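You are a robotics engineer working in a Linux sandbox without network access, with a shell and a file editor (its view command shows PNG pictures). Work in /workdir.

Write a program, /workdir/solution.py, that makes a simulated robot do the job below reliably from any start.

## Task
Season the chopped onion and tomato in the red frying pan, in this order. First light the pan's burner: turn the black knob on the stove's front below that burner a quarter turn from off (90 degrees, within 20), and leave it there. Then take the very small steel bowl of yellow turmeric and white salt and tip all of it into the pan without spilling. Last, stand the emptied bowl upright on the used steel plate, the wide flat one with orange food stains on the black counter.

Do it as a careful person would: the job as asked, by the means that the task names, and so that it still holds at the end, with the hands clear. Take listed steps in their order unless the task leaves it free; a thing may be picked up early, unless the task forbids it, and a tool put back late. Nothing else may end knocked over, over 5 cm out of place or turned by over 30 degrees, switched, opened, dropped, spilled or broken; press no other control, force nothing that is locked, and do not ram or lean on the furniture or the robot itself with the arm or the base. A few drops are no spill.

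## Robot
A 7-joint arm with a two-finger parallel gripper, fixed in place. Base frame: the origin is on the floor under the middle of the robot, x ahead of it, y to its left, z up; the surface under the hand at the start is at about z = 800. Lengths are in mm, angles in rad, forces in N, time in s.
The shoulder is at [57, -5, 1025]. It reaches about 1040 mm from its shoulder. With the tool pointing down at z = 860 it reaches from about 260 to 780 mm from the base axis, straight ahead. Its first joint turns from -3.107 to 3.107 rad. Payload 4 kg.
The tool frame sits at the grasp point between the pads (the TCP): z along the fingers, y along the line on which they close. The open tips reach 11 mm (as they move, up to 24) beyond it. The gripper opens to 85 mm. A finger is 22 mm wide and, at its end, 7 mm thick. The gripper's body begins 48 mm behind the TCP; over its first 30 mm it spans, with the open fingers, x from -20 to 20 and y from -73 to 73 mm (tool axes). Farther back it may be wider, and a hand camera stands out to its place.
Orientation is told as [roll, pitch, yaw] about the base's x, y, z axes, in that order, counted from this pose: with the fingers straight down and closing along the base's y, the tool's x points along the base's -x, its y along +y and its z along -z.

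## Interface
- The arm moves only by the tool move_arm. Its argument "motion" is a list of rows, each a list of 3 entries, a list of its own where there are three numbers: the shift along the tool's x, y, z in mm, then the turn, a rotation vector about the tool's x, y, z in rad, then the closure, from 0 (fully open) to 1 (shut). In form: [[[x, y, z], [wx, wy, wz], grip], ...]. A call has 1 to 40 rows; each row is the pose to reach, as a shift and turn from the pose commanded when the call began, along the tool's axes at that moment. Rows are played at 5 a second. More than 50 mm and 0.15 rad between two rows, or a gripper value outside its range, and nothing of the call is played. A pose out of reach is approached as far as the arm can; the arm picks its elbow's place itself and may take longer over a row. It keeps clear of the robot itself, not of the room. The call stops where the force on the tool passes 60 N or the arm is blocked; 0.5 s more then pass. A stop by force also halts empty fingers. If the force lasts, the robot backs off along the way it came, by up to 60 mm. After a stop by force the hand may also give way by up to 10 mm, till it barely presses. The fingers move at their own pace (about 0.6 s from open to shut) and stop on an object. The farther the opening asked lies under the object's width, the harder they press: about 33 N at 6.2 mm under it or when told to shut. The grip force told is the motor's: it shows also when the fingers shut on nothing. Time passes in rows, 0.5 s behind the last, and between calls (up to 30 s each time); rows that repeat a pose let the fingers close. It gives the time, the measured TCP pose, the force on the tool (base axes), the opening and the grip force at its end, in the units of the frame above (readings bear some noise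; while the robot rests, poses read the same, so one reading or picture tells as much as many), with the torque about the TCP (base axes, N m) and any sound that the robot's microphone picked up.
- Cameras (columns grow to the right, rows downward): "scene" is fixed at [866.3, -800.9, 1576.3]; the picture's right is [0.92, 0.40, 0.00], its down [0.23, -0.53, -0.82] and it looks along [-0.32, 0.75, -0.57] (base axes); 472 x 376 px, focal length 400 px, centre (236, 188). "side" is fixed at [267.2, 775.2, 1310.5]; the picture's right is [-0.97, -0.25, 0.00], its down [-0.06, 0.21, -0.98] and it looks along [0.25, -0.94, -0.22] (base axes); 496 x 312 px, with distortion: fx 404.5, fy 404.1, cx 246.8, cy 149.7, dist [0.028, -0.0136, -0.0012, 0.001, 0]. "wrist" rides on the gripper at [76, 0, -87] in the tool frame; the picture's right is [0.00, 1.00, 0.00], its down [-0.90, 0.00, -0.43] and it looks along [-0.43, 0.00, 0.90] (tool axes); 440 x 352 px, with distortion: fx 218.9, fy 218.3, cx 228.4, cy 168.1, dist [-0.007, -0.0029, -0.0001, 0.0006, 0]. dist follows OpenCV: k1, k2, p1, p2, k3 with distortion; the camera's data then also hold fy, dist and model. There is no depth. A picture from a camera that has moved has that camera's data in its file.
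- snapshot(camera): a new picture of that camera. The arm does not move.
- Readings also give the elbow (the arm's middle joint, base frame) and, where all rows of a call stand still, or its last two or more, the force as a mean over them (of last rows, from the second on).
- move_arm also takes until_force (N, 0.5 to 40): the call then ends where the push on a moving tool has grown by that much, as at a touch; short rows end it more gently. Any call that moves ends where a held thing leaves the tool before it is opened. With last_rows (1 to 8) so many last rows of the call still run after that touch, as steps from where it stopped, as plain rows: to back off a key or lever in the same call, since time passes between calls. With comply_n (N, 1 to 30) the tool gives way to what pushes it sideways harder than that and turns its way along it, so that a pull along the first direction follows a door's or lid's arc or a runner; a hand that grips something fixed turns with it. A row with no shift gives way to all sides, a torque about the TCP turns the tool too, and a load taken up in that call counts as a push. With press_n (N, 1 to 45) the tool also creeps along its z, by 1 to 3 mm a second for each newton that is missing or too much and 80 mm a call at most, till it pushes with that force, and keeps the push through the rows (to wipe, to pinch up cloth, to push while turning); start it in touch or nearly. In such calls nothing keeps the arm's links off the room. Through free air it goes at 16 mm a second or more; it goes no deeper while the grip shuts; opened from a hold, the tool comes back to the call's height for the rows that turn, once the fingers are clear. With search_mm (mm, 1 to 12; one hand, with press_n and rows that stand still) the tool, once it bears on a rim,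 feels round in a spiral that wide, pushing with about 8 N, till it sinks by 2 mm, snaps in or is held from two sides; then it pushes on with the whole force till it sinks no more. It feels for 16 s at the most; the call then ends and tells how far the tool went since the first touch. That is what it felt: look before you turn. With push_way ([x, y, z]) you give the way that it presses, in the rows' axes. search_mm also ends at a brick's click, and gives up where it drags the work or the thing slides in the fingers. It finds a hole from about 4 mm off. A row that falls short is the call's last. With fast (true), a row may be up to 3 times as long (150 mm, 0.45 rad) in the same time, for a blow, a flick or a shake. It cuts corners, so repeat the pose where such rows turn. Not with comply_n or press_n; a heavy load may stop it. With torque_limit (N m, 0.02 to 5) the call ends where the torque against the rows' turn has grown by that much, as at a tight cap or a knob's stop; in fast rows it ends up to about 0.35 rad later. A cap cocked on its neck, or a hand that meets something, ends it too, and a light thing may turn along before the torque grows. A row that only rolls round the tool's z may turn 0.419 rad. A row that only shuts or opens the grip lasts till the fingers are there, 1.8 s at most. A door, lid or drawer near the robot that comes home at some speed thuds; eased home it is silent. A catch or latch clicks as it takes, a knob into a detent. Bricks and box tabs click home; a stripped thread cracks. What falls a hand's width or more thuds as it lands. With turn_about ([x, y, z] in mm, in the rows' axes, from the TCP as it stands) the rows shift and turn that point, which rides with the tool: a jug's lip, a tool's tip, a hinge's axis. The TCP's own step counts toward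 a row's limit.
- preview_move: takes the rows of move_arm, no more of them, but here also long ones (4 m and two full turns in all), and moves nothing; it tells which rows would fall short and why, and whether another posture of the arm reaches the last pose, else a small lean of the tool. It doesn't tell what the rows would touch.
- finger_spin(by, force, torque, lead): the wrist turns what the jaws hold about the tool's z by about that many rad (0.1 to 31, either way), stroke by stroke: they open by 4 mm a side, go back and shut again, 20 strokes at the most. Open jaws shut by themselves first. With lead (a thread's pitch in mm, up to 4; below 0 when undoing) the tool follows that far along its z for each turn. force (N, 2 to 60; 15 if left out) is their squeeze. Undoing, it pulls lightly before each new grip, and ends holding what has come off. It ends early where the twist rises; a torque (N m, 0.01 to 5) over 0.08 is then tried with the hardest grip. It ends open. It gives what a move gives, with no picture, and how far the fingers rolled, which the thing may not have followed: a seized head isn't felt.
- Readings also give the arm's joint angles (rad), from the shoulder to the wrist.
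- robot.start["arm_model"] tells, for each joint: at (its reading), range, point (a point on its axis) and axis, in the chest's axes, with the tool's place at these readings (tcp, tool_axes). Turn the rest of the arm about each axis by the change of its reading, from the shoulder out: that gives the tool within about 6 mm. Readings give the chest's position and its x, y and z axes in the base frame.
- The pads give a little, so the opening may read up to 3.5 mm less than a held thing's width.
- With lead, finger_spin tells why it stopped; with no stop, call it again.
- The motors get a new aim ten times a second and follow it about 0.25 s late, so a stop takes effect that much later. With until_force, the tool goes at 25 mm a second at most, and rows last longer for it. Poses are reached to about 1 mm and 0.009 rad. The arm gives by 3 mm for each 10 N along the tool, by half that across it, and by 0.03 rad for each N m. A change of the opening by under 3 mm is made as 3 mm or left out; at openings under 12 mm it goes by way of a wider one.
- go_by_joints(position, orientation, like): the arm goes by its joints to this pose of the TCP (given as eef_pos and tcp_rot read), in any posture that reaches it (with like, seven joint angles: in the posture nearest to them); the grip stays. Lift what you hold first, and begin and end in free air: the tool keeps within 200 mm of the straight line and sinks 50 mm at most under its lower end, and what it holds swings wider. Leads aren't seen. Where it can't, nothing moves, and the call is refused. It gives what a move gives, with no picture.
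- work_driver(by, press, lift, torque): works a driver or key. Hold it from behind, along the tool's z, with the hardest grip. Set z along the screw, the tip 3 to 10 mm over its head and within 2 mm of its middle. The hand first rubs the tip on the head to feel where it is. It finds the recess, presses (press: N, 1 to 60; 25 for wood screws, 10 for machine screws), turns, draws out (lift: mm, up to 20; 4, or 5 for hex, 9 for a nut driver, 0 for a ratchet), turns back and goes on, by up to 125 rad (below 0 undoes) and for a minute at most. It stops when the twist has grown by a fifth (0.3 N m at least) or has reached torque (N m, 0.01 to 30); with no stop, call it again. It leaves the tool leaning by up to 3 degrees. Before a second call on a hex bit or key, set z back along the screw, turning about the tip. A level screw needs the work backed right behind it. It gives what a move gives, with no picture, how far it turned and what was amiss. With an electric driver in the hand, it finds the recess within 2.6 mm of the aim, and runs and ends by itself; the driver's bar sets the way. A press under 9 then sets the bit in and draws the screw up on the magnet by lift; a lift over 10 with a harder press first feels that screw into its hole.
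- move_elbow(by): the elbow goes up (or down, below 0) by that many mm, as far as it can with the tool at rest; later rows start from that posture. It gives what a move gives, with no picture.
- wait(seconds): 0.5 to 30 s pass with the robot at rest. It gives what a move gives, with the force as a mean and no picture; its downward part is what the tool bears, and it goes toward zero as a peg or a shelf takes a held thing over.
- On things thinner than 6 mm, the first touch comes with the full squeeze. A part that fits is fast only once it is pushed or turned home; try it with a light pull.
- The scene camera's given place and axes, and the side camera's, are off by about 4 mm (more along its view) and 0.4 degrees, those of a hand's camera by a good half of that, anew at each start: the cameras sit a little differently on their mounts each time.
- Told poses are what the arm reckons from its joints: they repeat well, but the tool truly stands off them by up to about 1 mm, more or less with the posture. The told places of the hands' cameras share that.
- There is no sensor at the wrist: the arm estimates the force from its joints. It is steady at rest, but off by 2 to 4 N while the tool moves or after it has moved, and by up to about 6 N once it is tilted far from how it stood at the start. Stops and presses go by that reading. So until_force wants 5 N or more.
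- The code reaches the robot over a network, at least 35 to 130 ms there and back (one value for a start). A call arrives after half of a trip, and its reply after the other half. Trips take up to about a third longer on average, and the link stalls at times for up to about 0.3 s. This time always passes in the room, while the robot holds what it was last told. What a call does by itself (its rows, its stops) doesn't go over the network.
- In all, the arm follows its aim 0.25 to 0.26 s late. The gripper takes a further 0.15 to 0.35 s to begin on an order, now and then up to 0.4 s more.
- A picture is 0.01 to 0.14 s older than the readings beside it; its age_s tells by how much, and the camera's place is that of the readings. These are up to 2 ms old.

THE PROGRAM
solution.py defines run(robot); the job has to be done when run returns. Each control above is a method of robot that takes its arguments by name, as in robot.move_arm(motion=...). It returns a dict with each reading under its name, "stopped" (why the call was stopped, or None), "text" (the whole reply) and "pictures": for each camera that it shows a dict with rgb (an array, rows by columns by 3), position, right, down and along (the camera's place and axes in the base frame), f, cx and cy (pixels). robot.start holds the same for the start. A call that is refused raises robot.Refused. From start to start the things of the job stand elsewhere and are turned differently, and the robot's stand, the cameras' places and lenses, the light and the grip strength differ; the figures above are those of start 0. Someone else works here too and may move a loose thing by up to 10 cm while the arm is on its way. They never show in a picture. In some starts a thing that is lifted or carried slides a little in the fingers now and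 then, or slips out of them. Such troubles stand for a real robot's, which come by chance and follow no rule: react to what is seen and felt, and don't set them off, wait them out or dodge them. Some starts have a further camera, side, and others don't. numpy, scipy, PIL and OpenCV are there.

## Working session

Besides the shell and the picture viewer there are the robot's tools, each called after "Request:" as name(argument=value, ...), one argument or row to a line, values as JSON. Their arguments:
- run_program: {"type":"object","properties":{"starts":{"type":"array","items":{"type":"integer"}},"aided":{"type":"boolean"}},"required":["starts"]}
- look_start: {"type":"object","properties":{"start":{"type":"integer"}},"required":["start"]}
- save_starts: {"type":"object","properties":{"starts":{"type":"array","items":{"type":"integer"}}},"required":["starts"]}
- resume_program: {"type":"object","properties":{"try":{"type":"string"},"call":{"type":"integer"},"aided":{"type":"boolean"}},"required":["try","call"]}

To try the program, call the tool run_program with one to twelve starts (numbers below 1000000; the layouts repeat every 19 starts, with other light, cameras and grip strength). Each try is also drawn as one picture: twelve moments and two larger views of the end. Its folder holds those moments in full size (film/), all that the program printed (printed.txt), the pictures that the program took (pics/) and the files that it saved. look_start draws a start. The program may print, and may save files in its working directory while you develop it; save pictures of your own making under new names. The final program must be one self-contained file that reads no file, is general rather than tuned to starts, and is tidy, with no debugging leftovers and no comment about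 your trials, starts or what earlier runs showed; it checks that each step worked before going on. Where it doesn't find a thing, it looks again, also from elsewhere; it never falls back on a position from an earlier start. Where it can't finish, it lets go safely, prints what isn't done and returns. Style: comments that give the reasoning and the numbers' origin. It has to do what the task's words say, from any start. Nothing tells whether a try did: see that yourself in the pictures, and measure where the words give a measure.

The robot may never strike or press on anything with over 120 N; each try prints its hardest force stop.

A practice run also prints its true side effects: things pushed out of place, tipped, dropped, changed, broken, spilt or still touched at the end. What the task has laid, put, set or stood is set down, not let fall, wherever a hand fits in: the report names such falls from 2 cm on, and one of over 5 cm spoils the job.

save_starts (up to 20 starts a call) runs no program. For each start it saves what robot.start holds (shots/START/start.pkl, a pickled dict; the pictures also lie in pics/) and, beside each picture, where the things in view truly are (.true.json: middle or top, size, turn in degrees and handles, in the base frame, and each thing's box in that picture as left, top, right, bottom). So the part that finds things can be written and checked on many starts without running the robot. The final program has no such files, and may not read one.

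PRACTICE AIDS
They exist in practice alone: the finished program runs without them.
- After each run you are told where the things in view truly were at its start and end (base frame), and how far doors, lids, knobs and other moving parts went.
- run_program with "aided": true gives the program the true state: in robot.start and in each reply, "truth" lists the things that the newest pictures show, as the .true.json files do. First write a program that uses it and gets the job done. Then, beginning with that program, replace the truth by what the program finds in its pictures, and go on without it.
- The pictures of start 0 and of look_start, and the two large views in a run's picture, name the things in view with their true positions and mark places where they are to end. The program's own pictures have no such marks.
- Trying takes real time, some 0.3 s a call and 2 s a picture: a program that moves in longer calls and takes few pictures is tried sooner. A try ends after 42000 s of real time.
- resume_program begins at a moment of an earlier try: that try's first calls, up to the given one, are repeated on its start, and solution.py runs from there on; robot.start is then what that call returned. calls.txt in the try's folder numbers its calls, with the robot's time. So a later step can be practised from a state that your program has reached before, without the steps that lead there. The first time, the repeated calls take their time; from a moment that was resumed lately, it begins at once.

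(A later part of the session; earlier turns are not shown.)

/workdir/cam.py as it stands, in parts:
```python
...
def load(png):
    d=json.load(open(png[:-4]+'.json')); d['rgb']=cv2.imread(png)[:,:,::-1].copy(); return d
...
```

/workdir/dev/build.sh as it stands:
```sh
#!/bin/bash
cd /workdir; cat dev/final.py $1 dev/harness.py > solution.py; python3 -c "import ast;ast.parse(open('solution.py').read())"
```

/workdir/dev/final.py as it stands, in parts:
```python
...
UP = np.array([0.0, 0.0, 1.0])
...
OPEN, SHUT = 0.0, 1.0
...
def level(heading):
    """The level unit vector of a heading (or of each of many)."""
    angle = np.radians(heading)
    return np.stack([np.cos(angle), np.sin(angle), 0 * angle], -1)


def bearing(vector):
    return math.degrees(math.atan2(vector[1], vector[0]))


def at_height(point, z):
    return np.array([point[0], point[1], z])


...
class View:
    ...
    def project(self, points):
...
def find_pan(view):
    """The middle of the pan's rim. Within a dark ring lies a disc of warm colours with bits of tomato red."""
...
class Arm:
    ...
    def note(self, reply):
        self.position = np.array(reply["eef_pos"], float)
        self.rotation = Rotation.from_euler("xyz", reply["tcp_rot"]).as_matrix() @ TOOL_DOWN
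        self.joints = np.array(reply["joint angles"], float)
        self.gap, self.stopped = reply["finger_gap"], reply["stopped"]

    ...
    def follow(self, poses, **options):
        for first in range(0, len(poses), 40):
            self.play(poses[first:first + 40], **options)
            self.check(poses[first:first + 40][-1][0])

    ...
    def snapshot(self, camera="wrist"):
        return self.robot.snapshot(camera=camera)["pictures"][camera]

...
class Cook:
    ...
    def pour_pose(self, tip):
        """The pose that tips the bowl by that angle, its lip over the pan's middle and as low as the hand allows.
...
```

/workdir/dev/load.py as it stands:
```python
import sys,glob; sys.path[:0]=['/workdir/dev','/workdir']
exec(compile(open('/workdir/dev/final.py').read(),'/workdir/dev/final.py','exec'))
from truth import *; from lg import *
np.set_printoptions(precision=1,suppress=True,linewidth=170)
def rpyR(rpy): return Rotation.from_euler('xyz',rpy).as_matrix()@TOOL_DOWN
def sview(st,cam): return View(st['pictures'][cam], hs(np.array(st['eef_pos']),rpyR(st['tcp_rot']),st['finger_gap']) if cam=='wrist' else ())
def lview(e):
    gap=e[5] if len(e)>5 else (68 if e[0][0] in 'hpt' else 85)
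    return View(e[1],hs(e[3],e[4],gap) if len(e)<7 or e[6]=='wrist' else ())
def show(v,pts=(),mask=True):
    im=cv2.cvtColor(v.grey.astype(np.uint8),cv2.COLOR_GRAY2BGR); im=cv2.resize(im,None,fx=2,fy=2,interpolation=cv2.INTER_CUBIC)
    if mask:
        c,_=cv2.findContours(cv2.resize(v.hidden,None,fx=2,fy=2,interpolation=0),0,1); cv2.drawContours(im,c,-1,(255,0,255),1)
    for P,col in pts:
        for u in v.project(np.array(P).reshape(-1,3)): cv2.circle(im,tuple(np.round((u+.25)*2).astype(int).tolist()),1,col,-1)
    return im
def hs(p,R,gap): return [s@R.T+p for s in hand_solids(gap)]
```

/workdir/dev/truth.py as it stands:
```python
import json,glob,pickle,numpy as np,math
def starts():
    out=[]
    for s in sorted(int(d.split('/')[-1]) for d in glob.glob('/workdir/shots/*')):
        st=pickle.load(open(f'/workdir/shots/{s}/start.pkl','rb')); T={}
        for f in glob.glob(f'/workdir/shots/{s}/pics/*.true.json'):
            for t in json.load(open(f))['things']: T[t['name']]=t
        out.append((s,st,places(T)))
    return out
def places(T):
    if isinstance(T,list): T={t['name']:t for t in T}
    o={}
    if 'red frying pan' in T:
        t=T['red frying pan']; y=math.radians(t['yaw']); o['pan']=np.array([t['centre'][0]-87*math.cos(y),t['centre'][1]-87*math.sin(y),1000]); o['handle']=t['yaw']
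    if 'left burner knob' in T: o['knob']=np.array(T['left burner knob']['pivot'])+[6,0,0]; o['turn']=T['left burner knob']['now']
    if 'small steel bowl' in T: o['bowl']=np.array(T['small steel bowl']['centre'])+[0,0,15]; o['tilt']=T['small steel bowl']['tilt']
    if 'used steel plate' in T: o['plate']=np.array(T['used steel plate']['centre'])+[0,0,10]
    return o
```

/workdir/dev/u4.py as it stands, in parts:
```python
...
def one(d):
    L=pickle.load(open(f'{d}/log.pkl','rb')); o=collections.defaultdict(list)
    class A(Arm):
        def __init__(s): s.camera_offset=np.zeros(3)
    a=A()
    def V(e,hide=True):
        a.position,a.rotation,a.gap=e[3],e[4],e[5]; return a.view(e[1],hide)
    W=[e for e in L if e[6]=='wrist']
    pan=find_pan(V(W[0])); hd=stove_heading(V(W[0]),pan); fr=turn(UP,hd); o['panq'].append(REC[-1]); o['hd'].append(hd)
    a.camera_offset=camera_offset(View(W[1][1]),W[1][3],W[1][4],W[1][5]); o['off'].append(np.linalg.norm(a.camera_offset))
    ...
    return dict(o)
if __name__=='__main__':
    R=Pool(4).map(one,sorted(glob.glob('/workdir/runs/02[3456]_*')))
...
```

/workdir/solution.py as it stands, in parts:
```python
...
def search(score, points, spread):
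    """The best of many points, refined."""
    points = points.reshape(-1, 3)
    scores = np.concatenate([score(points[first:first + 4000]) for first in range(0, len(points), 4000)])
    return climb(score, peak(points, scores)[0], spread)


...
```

View /workdir/v/a.png

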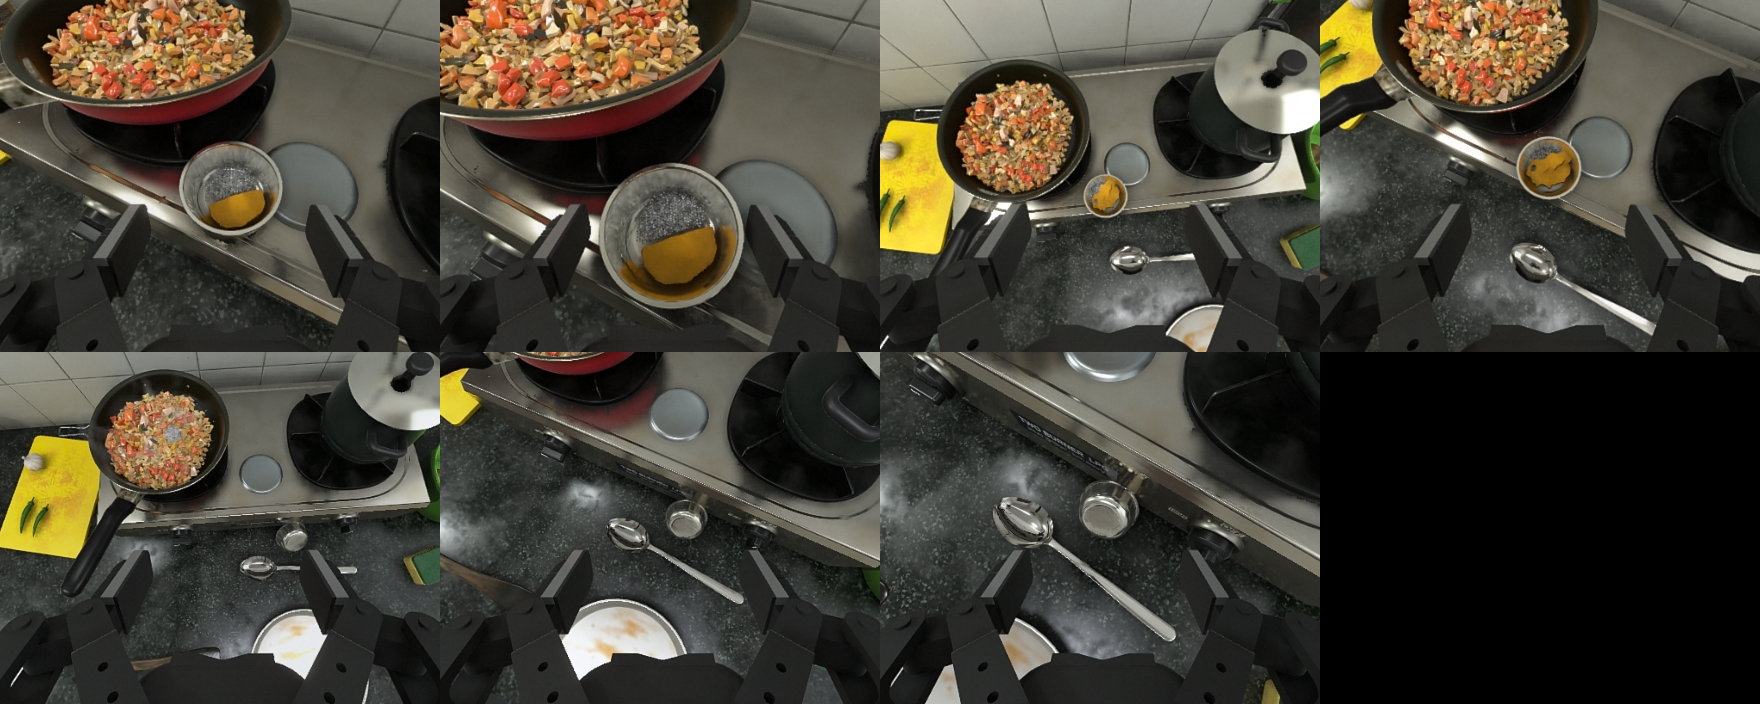

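```bash
cd /workdir && printf 'def run(robot):\n    robot.wait(seconds=1)\n' > solution.py && python3 - <<'E'
import glob,re,ast,numpy as np,collections
o=collections.defaultdict(list)
for d in sorted(glob.glob('/workdir/runs/02[3456]_*')):
    k=0
    for l in open(d+'/trace.txt'):
        if 'turn_knob' in l:
            o[(k,l.split()[3].split('/')[-1])].append(ast.literal_eval(re.search(r'F=(\[.*?\])',l).group(1))); k+=1
for k,v in o.items():
    v=np.array(v); print(k,len(v),'mean',v.mean(0).round(1),'min',v.min(0),'max',v.max(0))
E
```

```text
(0, 'move') 38 mean [-0.2 -0.5  0.5] min [-4.2 -3.3 -2.7] max [4.4 2.4 4.2]
(1, 'move') 38 mean [-1.1 -0.2  0. ] min [-6.4 -2.8 -2.7] max [3.1 2.6 4.3]
(2, 'set_grip') 38 mean [-2.3 -0.4  0.5] min [-8.5 -3.7 -2.9] max [3.5 2.9 4.8]
(3, 'turn_knob') 38 mean [-2.5 -1.4  0.9] min [-10.4  -5.1  -3.8] max [5.2 3.4 4.9]
(4, 'set_grip') 38 mean [-0.4 -0.9  0.4] min [-7.3 -4.9 -5.9] max [4.4 2.4 5.4]
(5, 'move') 38 mean [ 1.  -0.2 -0.3] min [-5.  -4.8 -7.9] max [6.8 2.8 4.4]
(6, 'move') 38 mean [ 0.4 -0.4 -0.2] min [-5.  -4.6 -5.3] max [4.3 2.5 4.6]
(7, 'move') 38 mean [-0.  -0.2 -0.2] min [-3.7 -3.8 -2.6] max [2.8 2.6 3.8]
```

Request:
resume_program(
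  try="028_start14",
  call=45,
)

```text
start 14: the program ran to its end; ended at 91 s after 1 calls; force stops 0; side effects: none; picture: runs/029_start14/film.png
truly, at the start (base frame, mm): left burner knob middle [607.0, 50.0, 868.0], turned to 0.0 degrees (shut 0.0, open 180.0); small steel bowl middle [671.0, -66.0, 933.0], turned -90.0 degrees; red frying pan middle [699.0, 96.0, 978.0], turned 155.0 degrees; used steel plate middle [303.0, -252.0, 811.0], turned -78.0 degrees
truly, at the end (base frame, mm): left burner knob middle [607.0, 50.0, 868.0], turned to 86.7 degrees (shut 0.0, open 180.0); small steel bowl middle [656.0, -72.0, 934.0], turned -91.0 degrees; red frying pan middle [699.0, 96.0, 978.0], turned 155.0 degrees; used steel plate middle [303.0, -252.0, 811.0], turned -78.0 degrees; steel pot lid middle [774.0, -307.0, 1074.0], turned -90.0 degrees; pan support middle [776.0, 54.0, 932.0], turned -90.0 degrees; black cooking pot middle [774.0, -307.0, 1002.0], turned -20.0 degrees; pan support middle [776.0, -290.0, 932.0], turned -90.0 degrees; right burner knob middle [607.0, -294.0, 868.0], turned to 0.0 degrees (shut 0.0, open 180.0); serving spoon middle [520.0, -200.0, 811.0], turned 86.0 degrees
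truly, parts that move: left burner knob turns from 0 (shut) to 180 (open) degrees: 0 at the start, 0 to 86.7 on the way, 86.7 at the end; right burner knob turns from 0 (shut) to 180 (open) degrees: 0 at the start, 0 to 0 on the way, 0 at the end
```

```bash
cd /workdir && sed -E 's/q=\[[^]]*\] ez=[0-9]+//; s/season\///' runs/028_start14/trace.txt | awk '$1>=50' | cut -c1-120; cat > dev/u5.py <<'E'
from load import *
import pickle
L=pickle.load(open(f'/workdir/runs/028_start14/log.pkl','rb')); k=[e for e in L if e[6]=='wrist' and 50<=e[7]]
print([(e[7],e[0].split('/')[-2]) for e in k])
ims=[cv2.resize(bgr(e)[40:330,60:380],None,fx=1.6,fy=1.6,interpolation=cv2.INTER_CUBIC) for e in k[1:7]]
cv2.imwrite('/workdir/v/a.png',np.vstack([np.hstack(ims[:3]),np.hstack(ims[3:])]))
E
cd dev && python3 u5.py
```

```text
50 97.5 move_arm take_bowl/close_in/before_bowl/g/move p=[653, -71, 948]  F=[-2.5, 2.0, -0.5] gap=84.7  
52 99.8 move_arm take_bowl/set_grip p=[653, -72, 948]  F=[-2.6, 1.7, -0.7] gap=68.9  
53 102.2 move_arm take_bowl/g/move p=[642, -76, 978]  F=[-1.7, 1.2, -2.1] gap=68.9  
55 104.9 move_arm pour/g/move p=[641, -77, 1055]  F=[-1.8, 1.2, -3.3] gap=68.9  
57 108.8 move_arm pour/g/move p=[744, 70, 1055]  F=[-2.8, 2.0, -1.1] gap=68.9  
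58 117.5 move_arm pour p=[761, 36, 1140]  F=[-2.2, 7.0, -3.7] gap=68.9  
59 119.9 move_arm pour p=[760, 35, 1141]  F=[-2.7, 3.3, -3.4] gap=68.9  
60 128.5 move_arm pour p=[744, 71, 1055]  F=[-0.6, 2.0, -1.3] gap=68.9  
62 132.1 move_arm put_on_plate/over_plate/g/move p=[569, -37, 1056]  F=[-1.5, 2.1, -1.1] gap=68.9  
64 138.2 move_arm put_on_plate/over_plate/g/move p=[264, -288, 995]  F=[-1.7, 2.4, -0.7] gap=68.9  
66 140.7 move_arm put_on_plate/over_plate/g/move p=[290, -267, 904]  F=[-3.0, 1.9, -1.0] gap=68.9  
68 143.4 move_arm put_on_plate/set_down/g/move p=[300, -253, 849]  F=[-3.2, -0.1, 0.0] gap=68.9  
69 146.1 move_arm put_on_plate/set_down p=[300, -253, 834]  F=[-1.9, 0.5, 0.6] gap=68.9 stopped in row 10: the force on 
70 147.3 move_arm put_on_plate/set_down/release/set_grip p=[300, -253, 834]  F=[-2.0, 0.4, 0.3] gap=85.1  
71 149.1 move_arm put_on_plate/set_down/release/g/move p=[274, -284, 873]  F=[-3.3, 1.8, -2.3] gap=85.1  
73 152.1 move_arm put_on_plate/g/move p=[273, -284, 973]  F=[-1.6, 0.1, 0.2] gap=85.1  
[(51, 'close_in'), (54, 'in_hand'), (56, 'pour'), (61, 'in_hand'), (65, 'over_plate'), (67, 'over_plate'), (72, 'stands_on_plate')]
```

View /workdir/v/a.png

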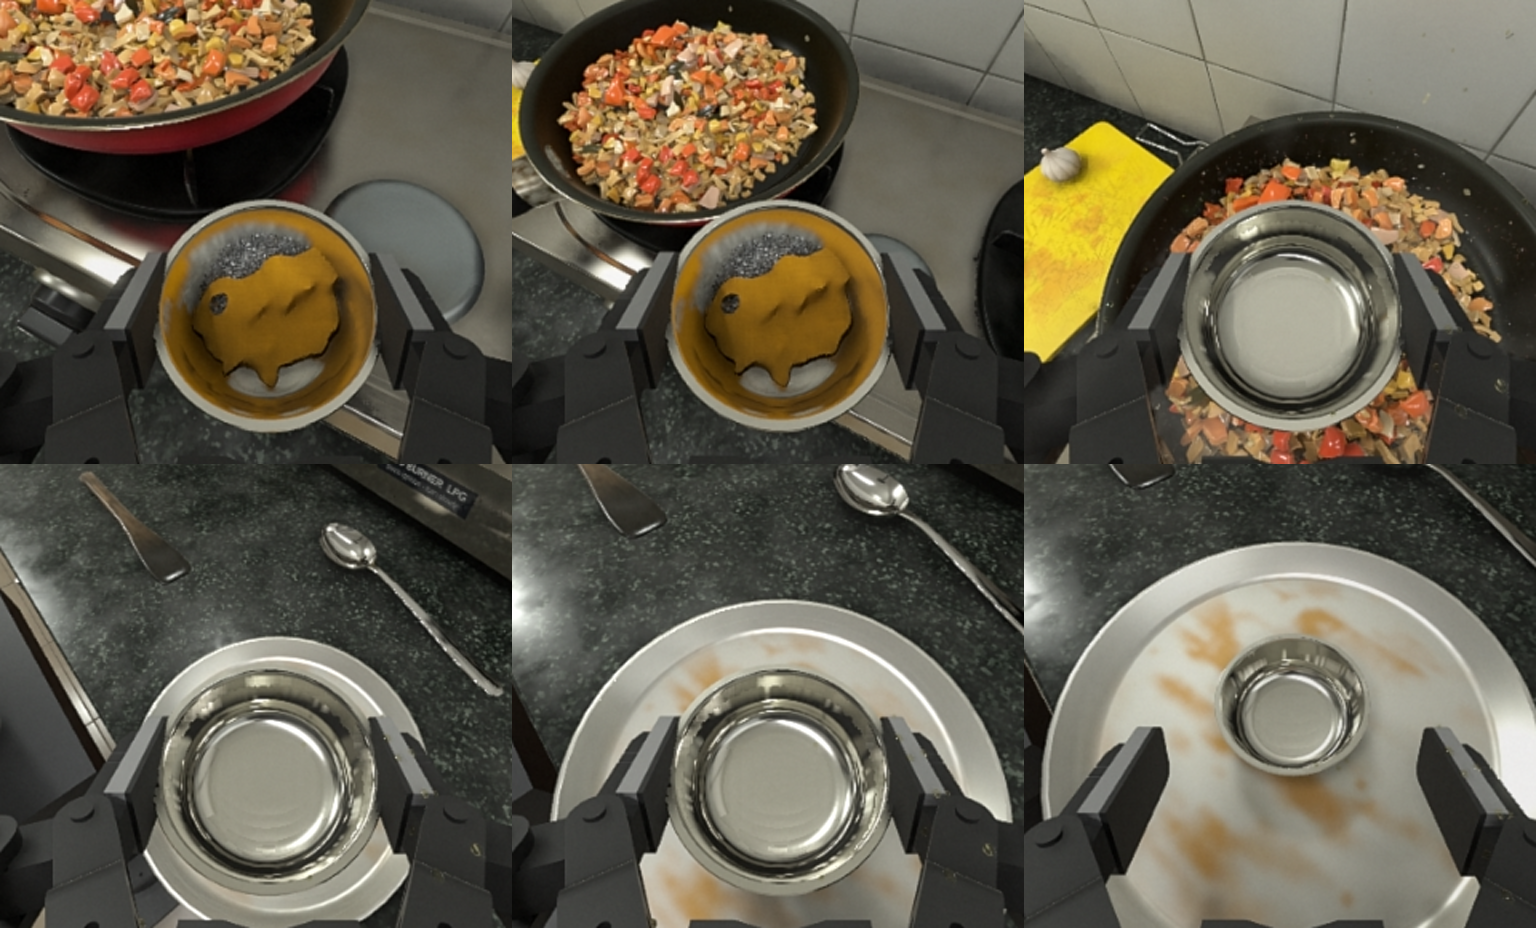

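```bash
cd /workdir && cat > dev/specks.py <<'E'
from load import *
import pickle
def specks(d):
    L=pickle.load(open(f'{d}/log.pkl','rb')); k=[e for e in L if 'pour/in_hand' in e[0]]
    if not k: return None
    e=k[0]; v=lview(e); W=[x for x in L if x[6]=='wrist' and x[0].endswith('pour/snapshot')][-1]; pan=find_pan(lview(W))
    g=cv2.GaussianBlur(np.array(e[1]['rgb'],np.float32).mean(2),(0,0),0.7); th=g-cv2.morphologyEx(g,cv2.MORPH_OPEN,np.ones((5,5)))
    m=np.zeros(g.shape,np.uint8); a=np.arange(-40,75,3.)
    P=np.vstack([pan+113*level(a)-2*UP,pan+100*level(a[::-1])-15*UP]); cv2.fillPoly(m,[np.round(v.project(P)).astype(np.int32)],1)
    n=cv2.connectedComponents(((th>9)&(m>0)).astype(np.uint8))[0]-1
    return n,bgr(e)[40:170,90:380]
if __name__=='__main__':
    R=[(d.split('/')[-1],specks(d)) for p in sys.argv[1:] for d in sorted(glob.glob(f'/workdir/runs/{p}*'))]
    R=sorted([(r[0],d,r[1]) for d,r in R if r],key=lambda x:-x[0]); print([(n,d.replace('_start',':')) for n,d,_ in R])
    ims=[]
    for n,d,im in R[:12]:
        im=cv2.resize(im,None,fx=2,fy=2,interpolation=cv2.INTER_CUBIC); cv2.putText(im,f'{d} {n}',(3,15),0,0.5,(0,0,255),1); ims.append(im)
    while len(ims)%3: ims.append(ims[0]*0)
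    cv2.imwrite('/workdir/v/a.png',np.vstack([np.hstack(ims[i:i+3]) for i in range(0,len(ims),3)]))
E
cd dev && python3 specks.py 023 024 025 026 028
```

```text
[(26, '028:14'), (22, '028:23'), (17, '024:11'), (15, '028:19'), (14, '025:104'), (12, '026:512730'), (12, '026:640441'), (11, '024:6'), (11, '025:105'), (11, '026:70655'), (11, '028:16'), (11, '028:25'), (10, '025:112'), (10, '028:22'), (9, '024:2'), (9, '024:5'), (9, '025:107'), (9, '026:123456'), (8, '024:1'), (8, '024:7'), (8, '025:101'), (8, '026:48213'), (7, '025:111'), (6, '024:13'), (6, '024:3'), (6, '026:777002'), (6, '028:17'), (6, '028:18'), (5, '023:0'), (5, '024:12'), (5, '025:102'), (5, '025:109'), (5, '026:399119'), (5, '026:888853'), (5, '028:21'), (5, '028:24'), (4, '023:8'), (4, '024:4'), (4, '026:250008'), (4, '026:31337'), (4, '028:15'), (3, '024:9'), (3, '025:106'), (3, '025:108'), (3, '026:2001'), (3, '026:999904'), (2, '024:10'), (2, '025:103'), (2, '025:110')]
```

View /workdir/v/a.png

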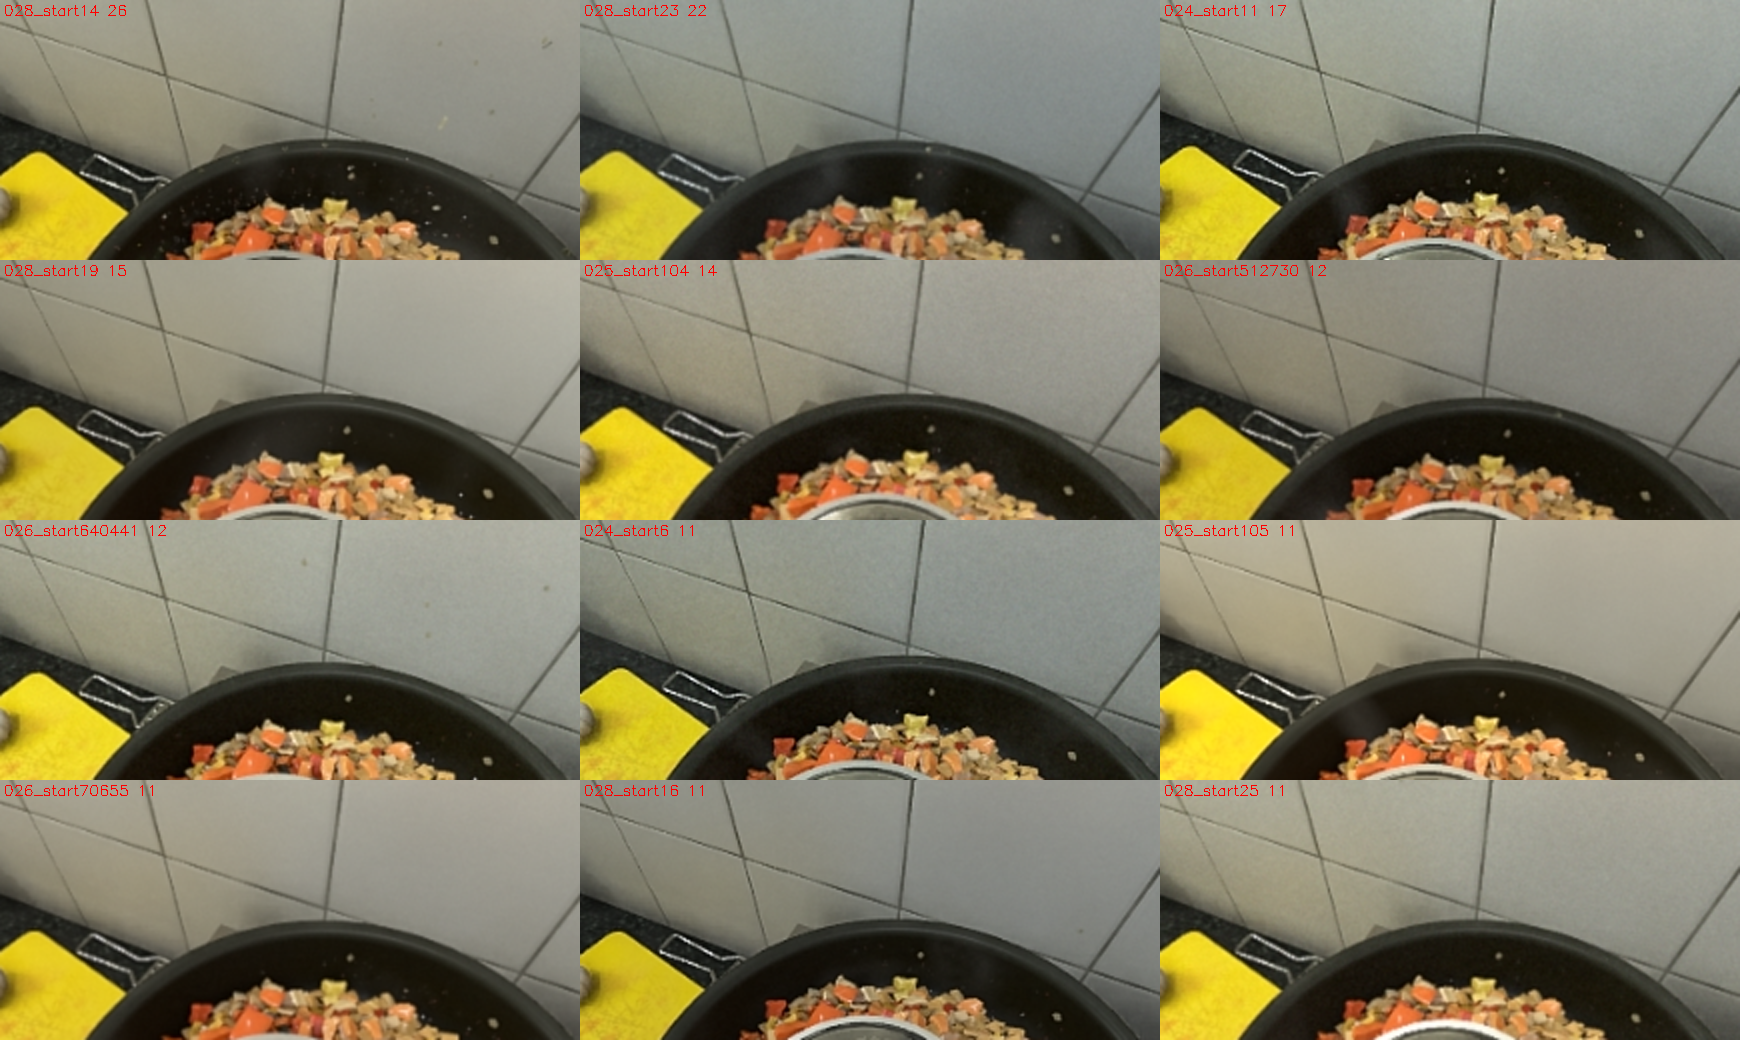

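```bash
cd /workdir && cat > dev/x_pour.py <<'E'
def run(robot):
    class A(Arm):
        def __init__(s,r):
            s.robot=r; s.grip=SHUT; s.holding=True; s.camera_offset=np.zeros(3); s.note(r.wait(seconds=0.5) if 'eef_pos' not in r.start else r.start)
    class C(Cook):
        def __init__(s,r): s.arm=A(r); s.heading=bearing(s.arm.rotation[:,2])-25; s.pan=np.array([0,0,991.]); s.pan=at_height(s.arm.position-s.pour_pose(0)[0],991)
    c=C(robot); arm=c.arm; print(c.pan,c.heading)
    tips=np.linspace(0,150,41); cuts=[1,18,21,23,25,27,29,31,34,41]
    for a,b in zip(cuts,cuts[1:]):
        arm.follow([c.pour_pose(t) for t in tips[a:b]]); arm.snapshot()
    arm.follow([c.pour_pose(t) for t in tips[-2::-1]]); arm.snapshot()
E
dev/build.sh dev/x_pour.py
```

```text
(no output)
```

Request:
resume_program(
  try="028_start14",
  call=57,
)

```text
start 14: the program ran to its end; ended at 133 s after 20 calls; force stops 0; side effects: spice cup is still touched; picture: runs/030_start14/film.png
truly, at the start (base frame, mm): left burner knob middle [607.0, 50.0, 868.0], turned to 0.0 degrees (shut 0.0, open 180.0); small steel bowl middle [671.0, -66.0, 933.0], turned -90.0 degrees; red frying pan middle [699.0, 96.0, 978.0], turned 155.0 degrees; used steel plate middle [303.0, -252.0, 811.0], turned -78.0 degrees
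truly, at the end (base frame, mm): left burner knob middle [607.0, 50.0, 868.0], turned to 86.7 degrees (shut 0.0, open 180.0); small steel bowl middle [747.0, 72.0, 1041.0], turned -91.0 degrees; red frying pan middle [699.0, 96.0, 978.0], turned 155.0 degrees; used steel plate middle [303.0, -252.0, 811.0], turned -78.0 degrees; pan support middle [776.0, 54.0, 932.0], turned -90.0 degrees; ginger grater middle [922.0, 304.0, 802.0], turned -93.0 degrees; steel pot lid middle [774.0, -307.0, 1074.0], turned -90.0 degrees; black cooking pot middle [774.0, -307.0, 1002.0], turned -20.0 degrees; pan support middle [776.0, -290.0, 932.0], turned -90.0 degrees; yellow chopping board middle [750.0, 374.0, 804.0], turned -102.0 degrees; serving spoon middle [520.0, -200.0, 811.0], turned 86.0 degrees; chilli middle [680.0, 400.0, 816.0], turned -20.0 degrees; right burner knob middle [607.0, -294.0, 868.0], turned to 0.0 degrees (shut 0.0, open 180.0); garlic bulb middle [830.0, 425.0, 830.0], turned -90.0 degrees; chilli middle [695.0, 435.0, 816.0], turned -14.0 degrees
truly, parts that move: left burner knob turns from 0 (shut) to 180 (open) degrees: 0 at the start, 0 to 86.7 on the way, 86.7 at the end; right burner knob turns from 0 (shut) to 180 (open) degrees: 0 at the start, 0 to 0 on the way, 0 at the end
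[778.01714198  60.7908748  991.        ] 0.040208480637431876
```

```bash
cd /workdir && cat > dev/u6.py <<'E'
from load import *
import pickle
d=sorted(glob.glob('/workdir/runs/*'))[-1] if len(sys.argv)<2 else glob.glob('/workdir/runs/'+sys.argv[1]+'*')[0]
L=pickle.load(open(f'{d}/log.pkl','rb')); ims=[]
for e in L:
    im=cv2.resize(bgr(e)[50:340,90:400],None,fx=1.2,fy=1.2,interpolation=cv2.INTER_CUBIC); ims.append(im)
while len(ims)%5: ims.append(ims[0]*0)
cv2.imwrite('/workdir/v/a.png',np.vstack([np.hstack(ims[i:i+5]) for i in range(0,len(ims),5)]))
E
cd dev && python3 u6.py
```

```text
(no output)
```

View /workdir/v/a.png

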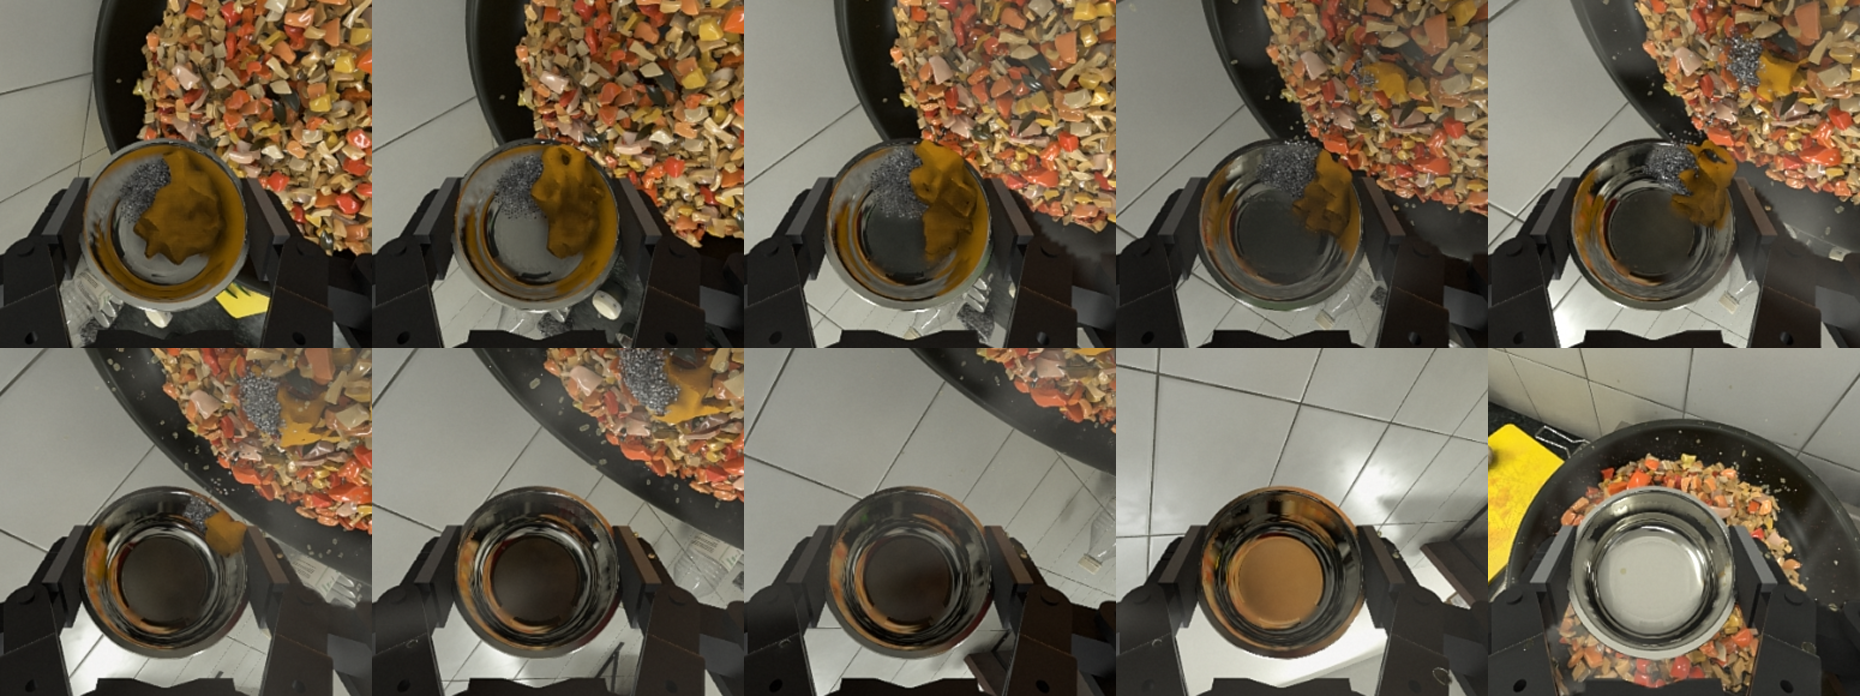

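```bash
cd /workdir && cat > dev/u7.py <<'E'
from load import *
import pickle
L=pickle.load(open('/workdir/runs/030_start14/log.pkl','rb'))
ims=[cv2.resize(bgr(L[i])[0:260,100:440],None,fx=2.4,fy=2.4,interpolation=cv2.INTER_CUBIC) for i in (2,5)]
cv2.imwrite('/workdir/v/a.png',np.hstack(ims))
E
cd dev && python3 u7.py; cd ..; for d in runs/028_start{14,23,24,16,19,21} runs/026_start640441; do awk -v d=$d '/ignite\/(g\/)?turn_knob p=/{if(!a)a=$2} / season\/pour p=/{if(!b)b=$2} END{print d, a, b, b-a}' $d/trace.txt; done
```

```text
runs/028_start14 38.2 117.5 79.3
runs/028_start23 35.0 116.9 81.9
runs/028_start24 38.6 119.3 80.7
runs/028_start16 38.4 92.0 53.6
runs/028_start19 37.0 116.2 79.2
runs/028_start21 44.9 114.5 69.6
runs/026_start640441 35.2 86.2 51
```

View /workdir/v/a.png

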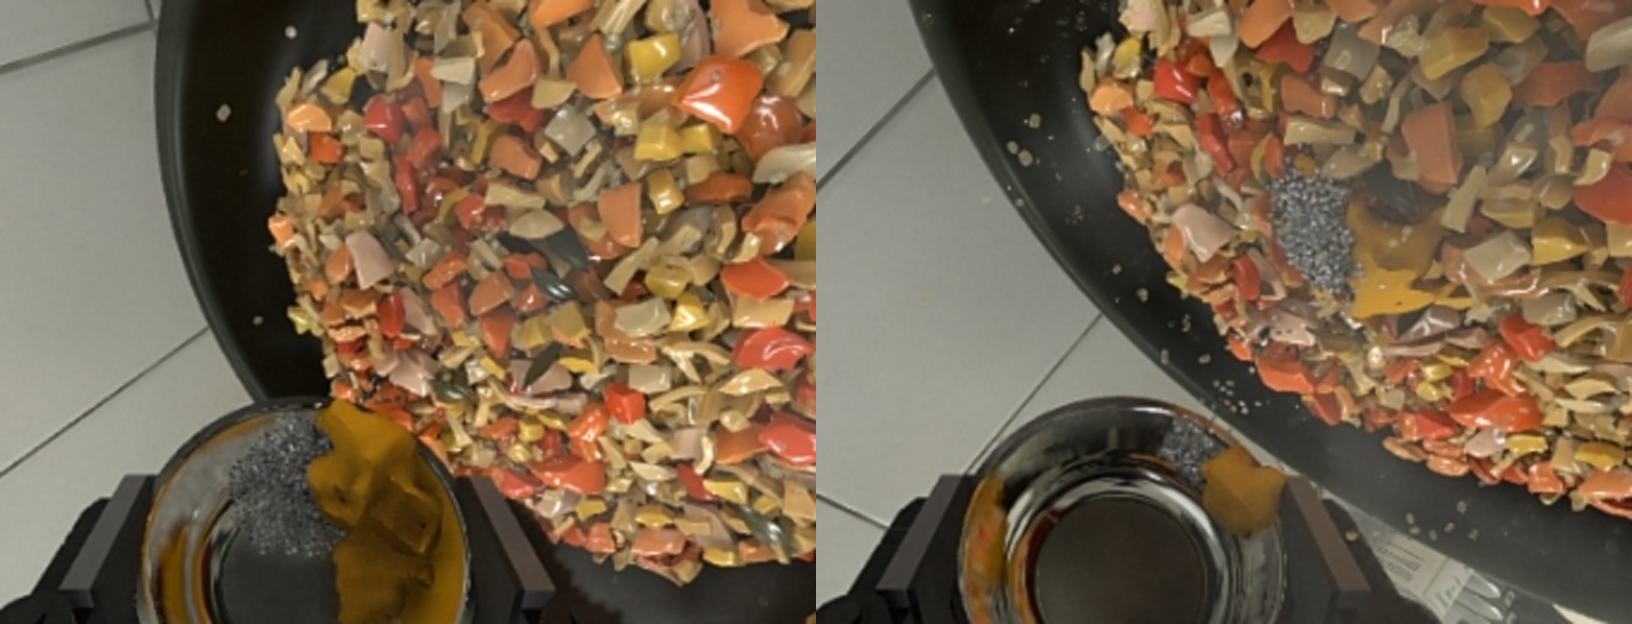

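```bash
cd /workdir
dev/build.sh
```

```text
(no output)
```

Request:
run_program(
  starts=[14],
  aided=true,
)

```text
start 14: the program ran to its end; ended at 126 s after 58 calls; force stops 0; side effects: none; picture: runs/031_start14/film.png
truly, at the start (base frame, mm): left burner knob middle [607.0, 50.0, 868.0], turned to 0.0 degrees (shut 0.0, open 180.0); small steel bowl middle [671.0, -66.0, 933.0], turned -90.0 degrees; red frying pan middle [699.0, 96.0, 978.0], turned 155.0 degrees; used steel plate middle [303.0, -252.0, 811.0], turned -78.0 degrees
truly, at the end (base frame, mm): left burner knob middle [607.0, 50.0, 868.0], turned to 87.1 degrees (shut 0.0, open 180.0); small steel bowl middle [302.0, -251.0, 819.0], turned -64.0 degrees; red frying pan middle [699.0, 96.0, 978.0], turned 155.0 degrees; used steel plate middle [303.0, -252.0, 811.0], turned -78.0 degrees; serving spoon middle [520.0, -200.0, 811.0], turned 86.0 degrees; right burner knob middle [607.0, -294.0, 868.0], turned to 0.0 degrees (shut 0.0, open 180.0); sponge middle [510.0, -500.0, 816.0]; wooden spatula middle [350.0, 121.0, 804.0], turned -90.0 degrees
truly, parts that move: left burner knob turns from 0 (shut) to 180 (open) degrees: 0 at the start, 0 to 87.1 on the way, 87.1 at the end; right burner knob turns from 0 (shut) to 180 (open) degrees: 0 at the start, 0 to 0 on the way, 0 at the end
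Done: lighting the burner.
Done: tipping the spices into the pan.
Done: standing the bowl on the plate.
```

```bash
cd /workdir && grep -E "pour" runs/031_start14/trace.txt | cut -c1-70; cat > dev/x_pour.py <<'E'
def run(robot):
    class A(Arm):
        def __init__(s,r):
            s.robot=r; s.grip=SHUT; s.holding=True; s.camera_offset=np.zeros(3); s.note(r.start)
    class C(Cook):
        def __init__(s,r): s.arm=A(r); s.heading=bearing(s.arm.rotation[:,2])-25; s.pan=np.array([0,0,991.]); s.pan=at_height(s.arm.position-s.pour_pose(0)[0],991)
    c=C(robot); arm=c.arm
    for _ in range(WAIT//30): r=robot.wait(seconds=30); print([l for l in r['text'].split('\n') if 'heard' in l],end=' ')
    arm.snapshot()
    tips=np.linspace(0,150,41)
    arm.follow([c.pour_pose(t) for t in TIPS])
    arm.follow([c.pour_pose(t) for t in tips[-2::-1]]); arm.snapshot()
E
cat > dev/xp.sh <<'E'
cd /workdir; (cat dev/x_pour.py; echo "WAIT=$1"; echo "TIPS=${2:-np.linspace(0,150,41)[1:]}") > dev/xx.py; dev/build.sh dev/xx.py
E
bash dev/xp.sh 60
```

```text
40 78.9 move_arm season/pour/move p=[656, -70, 1055] q=[-1.05, 0.52, -
42 82.7 move_arm season/pour/move p=[744, 70, 1055] q=[-0.47, 0.55, -0
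43 91.3 move_arm season/pour p=[761, 36, 1141] q=[-0.29, 0.7, -0.1, 1.
44 93.8 move_arm season/pour p=[762, 35, 1140] q=[-0.29, 0.7, -0.1, 1.
45 102.4 move_arm season/pour p=[744, 71, 1055] q=[-0.48, 0.55, -0.6, 
```

Request:
resume_program(
  try="031_start14",
  call=42,
)

```text
start 14: the program ran to its end; ended at 162 s after 6 calls; force stops 0; side effects: spice cup is still touched; picture: runs/032_start14/film.png
truly, at the start (base frame, mm): left burner knob middle [607.0, 50.0, 868.0], turned to 0.0 degrees (shut 0.0, open 180.0); small steel bowl middle [671.0, -66.0, 933.0], turned -90.0 degrees; red frying pan middle [699.0, 96.0, 978.0], turned 155.0 degrees; used steel plate middle [303.0, -252.0, 811.0], turned -78.0 degrees
truly, at the end (base frame, mm): left burner knob middle [607.0, 50.0, 868.0], turned to 87.1 degrees (shut 0.0, open 180.0); small steel bowl middle [747.0, 72.0, 1040.0], turned -89.0 degrees; red frying pan middle [699.0, 96.0, 978.0], turned 155.0 degrees; used steel plate middle [303.0, -252.0, 811.0], turned -78.0 degrees; pan support middle [776.0, 54.0, 932.0], turned -90.0 degrees; ginger grater middle [922.0, 304.0, 802.0], turned -93.0 degrees; steel pot lid middle [774.0, -307.0, 1074.0], turned -90.0 degrees; black cooking pot middle [774.0, -307.0, 1002.0], turned -20.0 degrees; pan support middle [776.0, -290.0, 932.0], turned -90.0 degrees; yellow chopping board middle [750.0, 374.0, 804.0], turned -102.0 degrees; serving spoon middle [520.0, -200.0, 811.0], turned 86.0 degrees; chilli middle [680.0, 400.0, 816.0], turned -20.0 degrees; right burner knob middle [607.0, -294.0, 868.0], turned to 0.0 degrees (shut 0.0, open 180.0); garlic bulb middle [830.0, 425.0, 830.0], turned -90.0 degrees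; chilli middle [695.0, 435.0, 816.0], turned -14.0 degrees
truly, parts that move: left burner knob turns from 0 (shut) to 180 (open) degrees: 0 at the start, 0 to 87.1 on the way, 87.1 at the end; right burner knob turns from 0 (shut) to 180 (open) degrees: 0 at the start, 0 to 0 on the way, 0 at the end
[] []
```

```bash
cd /workdir && cat > dev/u8.py <<'E'
from load import *
import pickle
ims=[]
for p in sys.argv[1:]:
    for d in sorted(glob.glob(f'/workdir/runs/{p}*')):
        L=pickle.load(open(f'{d}/log.pkl','rb')); k=[e for e in L if 'pour/in_hand' in e[0]] or L[-2:]
        for e in k:
            im=cv2.resize(bgr(e)[0:290,60:440],None,fx=1.6,fy=1.6,interpolation=cv2.INTER_CUBIC); cv2.putText(im,d.split('/')[-1],(3,15),0,0.5,(0,0,255),1); ims.append(im)
while len(ims)%3: ims.append(ims[0]*0)
cv2.imwrite('/workdir/v/a.png',np.vstack([np.hstack(ims[i:i+3]) for i in range(0,len(ims),3)]))
E
cd dev; python3 u8.py 031 032
```

```text
(no output)
```

View /workdir/v/a.png

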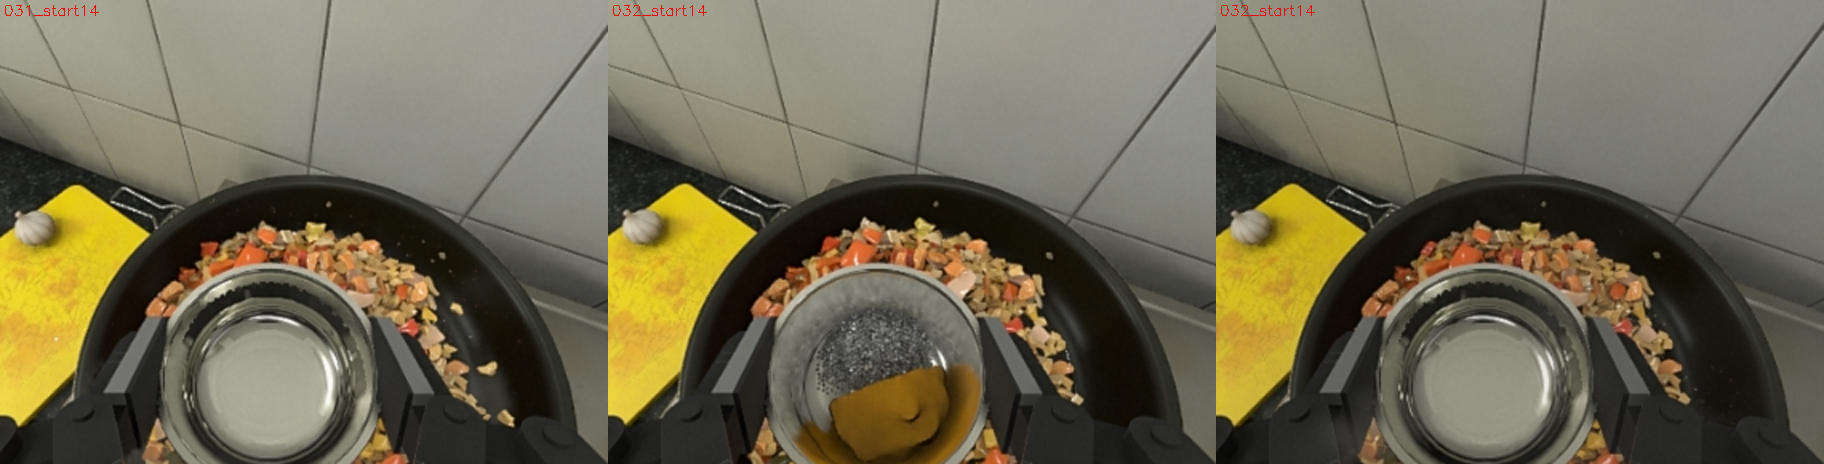

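```bash
cd /workdir && bash dev/xp.sh 30
```

```text
(no output)
```

Request:
resume_program(
  try="031_start14",
  call=42,
)

```text
start 14: the program ran to its end; ended at 131 s after 5 calls; force stops 0; side effects: spice cup is still touched; picture: runs/033_start14/film.png
truly, at the start (base frame, mm): left burner knob middle [607.0, 50.0, 868.0], turned to 0.0 degrees (shut 0.0, open 180.0); small steel bowl middle [671.0, -66.0, 933.0], turned -90.0 degrees; red frying pan middle [699.0, 96.0, 978.0], turned 155.0 degrees; used steel plate middle [303.0, -252.0, 811.0], turned -78.0 degrees
truly, at the end (base frame, mm): left burner knob middle [607.0, 50.0, 868.0], turned to 87.1 degrees (shut 0.0, open 180.0); small steel bowl middle [747.0, 71.0, 1039.0], turned -89.0 degrees; red frying pan middle [699.0, 96.0, 978.0], turned 155.0 degrees; used steel plate middle [303.0, -252.0, 811.0], turned -78.0 degrees; pan support middle [776.0, 54.0, 932.0], turned -90.0 degrees; ginger grater middle [922.0, 304.0, 802.0], turned -93.0 degrees; steel pot lid middle [774.0, -307.0, 1074.0], turned -90.0 degrees; black cooking pot middle [774.0, -307.0, 1002.0], turned -20.0 degrees; pan support middle [776.0, -290.0, 932.0], turned -90.0 degrees; yellow chopping board middle [750.0, 374.0, 804.0], turned -102.0 degrees; serving spoon middle [520.0, -200.0, 811.0], turned 86.0 degrees; chilli middle [680.0, 400.0, 816.0], turned -20.0 degrees; right burner knob middle [607.0, -294.0, 868.0], turned to 0.0 degrees (shut 0.0, open 180.0); garlic bulb middle [830.0, 425.0, 830.0], turned -90.0 degrees; chilli middle [695.0, 435.0, 816.0], turned -14.0 degrees
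truly, parts that move: left burner knob turns from 0 (shut) to 180 (open) degrees: 0 at the start, 0 to 87.1 on the way, 87.1 at the end; right burner knob turns from 0 (shut) to 180 (open) degrees: 0 at the start, 0 to 0 on the way, 0 at the end
[]
```

Request:
resume_program(
  try="028_start14",
  call=57,
)

```text
start 14: the program ran to its end; ended at 157 s after 5 calls; force stops 0; side effects: spice cup is still touched; picture: runs/034_start14/film.png
truly, at the start (base frame, mm): left burner knob middle [607.0, 50.0, 868.0], turned to 0.0 degrees (shut 0.0, open 180.0); small steel bowl middle [671.0, -66.0, 933.0], turned -90.0 degrees; red frying pan middle [699.0, 96.0, 978.0], turned 155.0 degrees; used steel plate middle [303.0, -252.0, 811.0], turned -78.0 degrees
truly, at the end (base frame, mm): left burner knob middle [607.0, 50.0, 868.0], turned to 86.7 degrees (shut 0.0, open 180.0); small steel bowl middle [746.0, 71.0, 1041.0], turned -92.0 degrees; red frying pan middle [699.0, 96.0, 978.0], turned 155.0 degrees; used steel plate middle [303.0, -252.0, 811.0], turned -78.0 degrees; pan support middle [776.0, 54.0, 932.0], turned -90.0 degrees; ginger grater middle [922.0, 304.0, 802.0], turned -93.0 degrees; steel pot lid middle [774.0, -307.0, 1074.0], turned -90.0 degrees; black cooking pot middle [774.0, -307.0, 1002.0], turned -20.0 degrees; pan support middle [776.0, -290.0, 932.0], turned -90.0 degrees; yellow chopping board middle [750.0, 374.0, 804.0], turned -102.0 degrees; serving spoon middle [520.0, -200.0, 811.0], turned 86.0 degrees; chilli middle [680.0, 400.0, 816.0], turned -20.0 degrees; right burner knob middle [607.0, -294.0, 868.0], turned to 0.0 degrees (shut 0.0, open 180.0); garlic bulb middle [830.0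, 425.0, 830.0], turned -90.0 degrees; chilli middle [695.0, 435.0, 816.0], turned -14.0 degrees
truly, parts that move: left burner knob turns from 0 (shut) to 180 (open) degrees: 0 at the start, 0 to 86.7 on the way, 86.7 at the end; right burner knob turns from 0 (shut) to 180 (open) degrees: 0 at the start, 0 to 0 on the way, 0 at the end
[]
```

```bash
cd /workdir/dev; sed -i 's/or L\[-2:\]/or L[-1:]/' u8.py; python3 u8.py 033 034 028_start14
```

```text
(no output)
```

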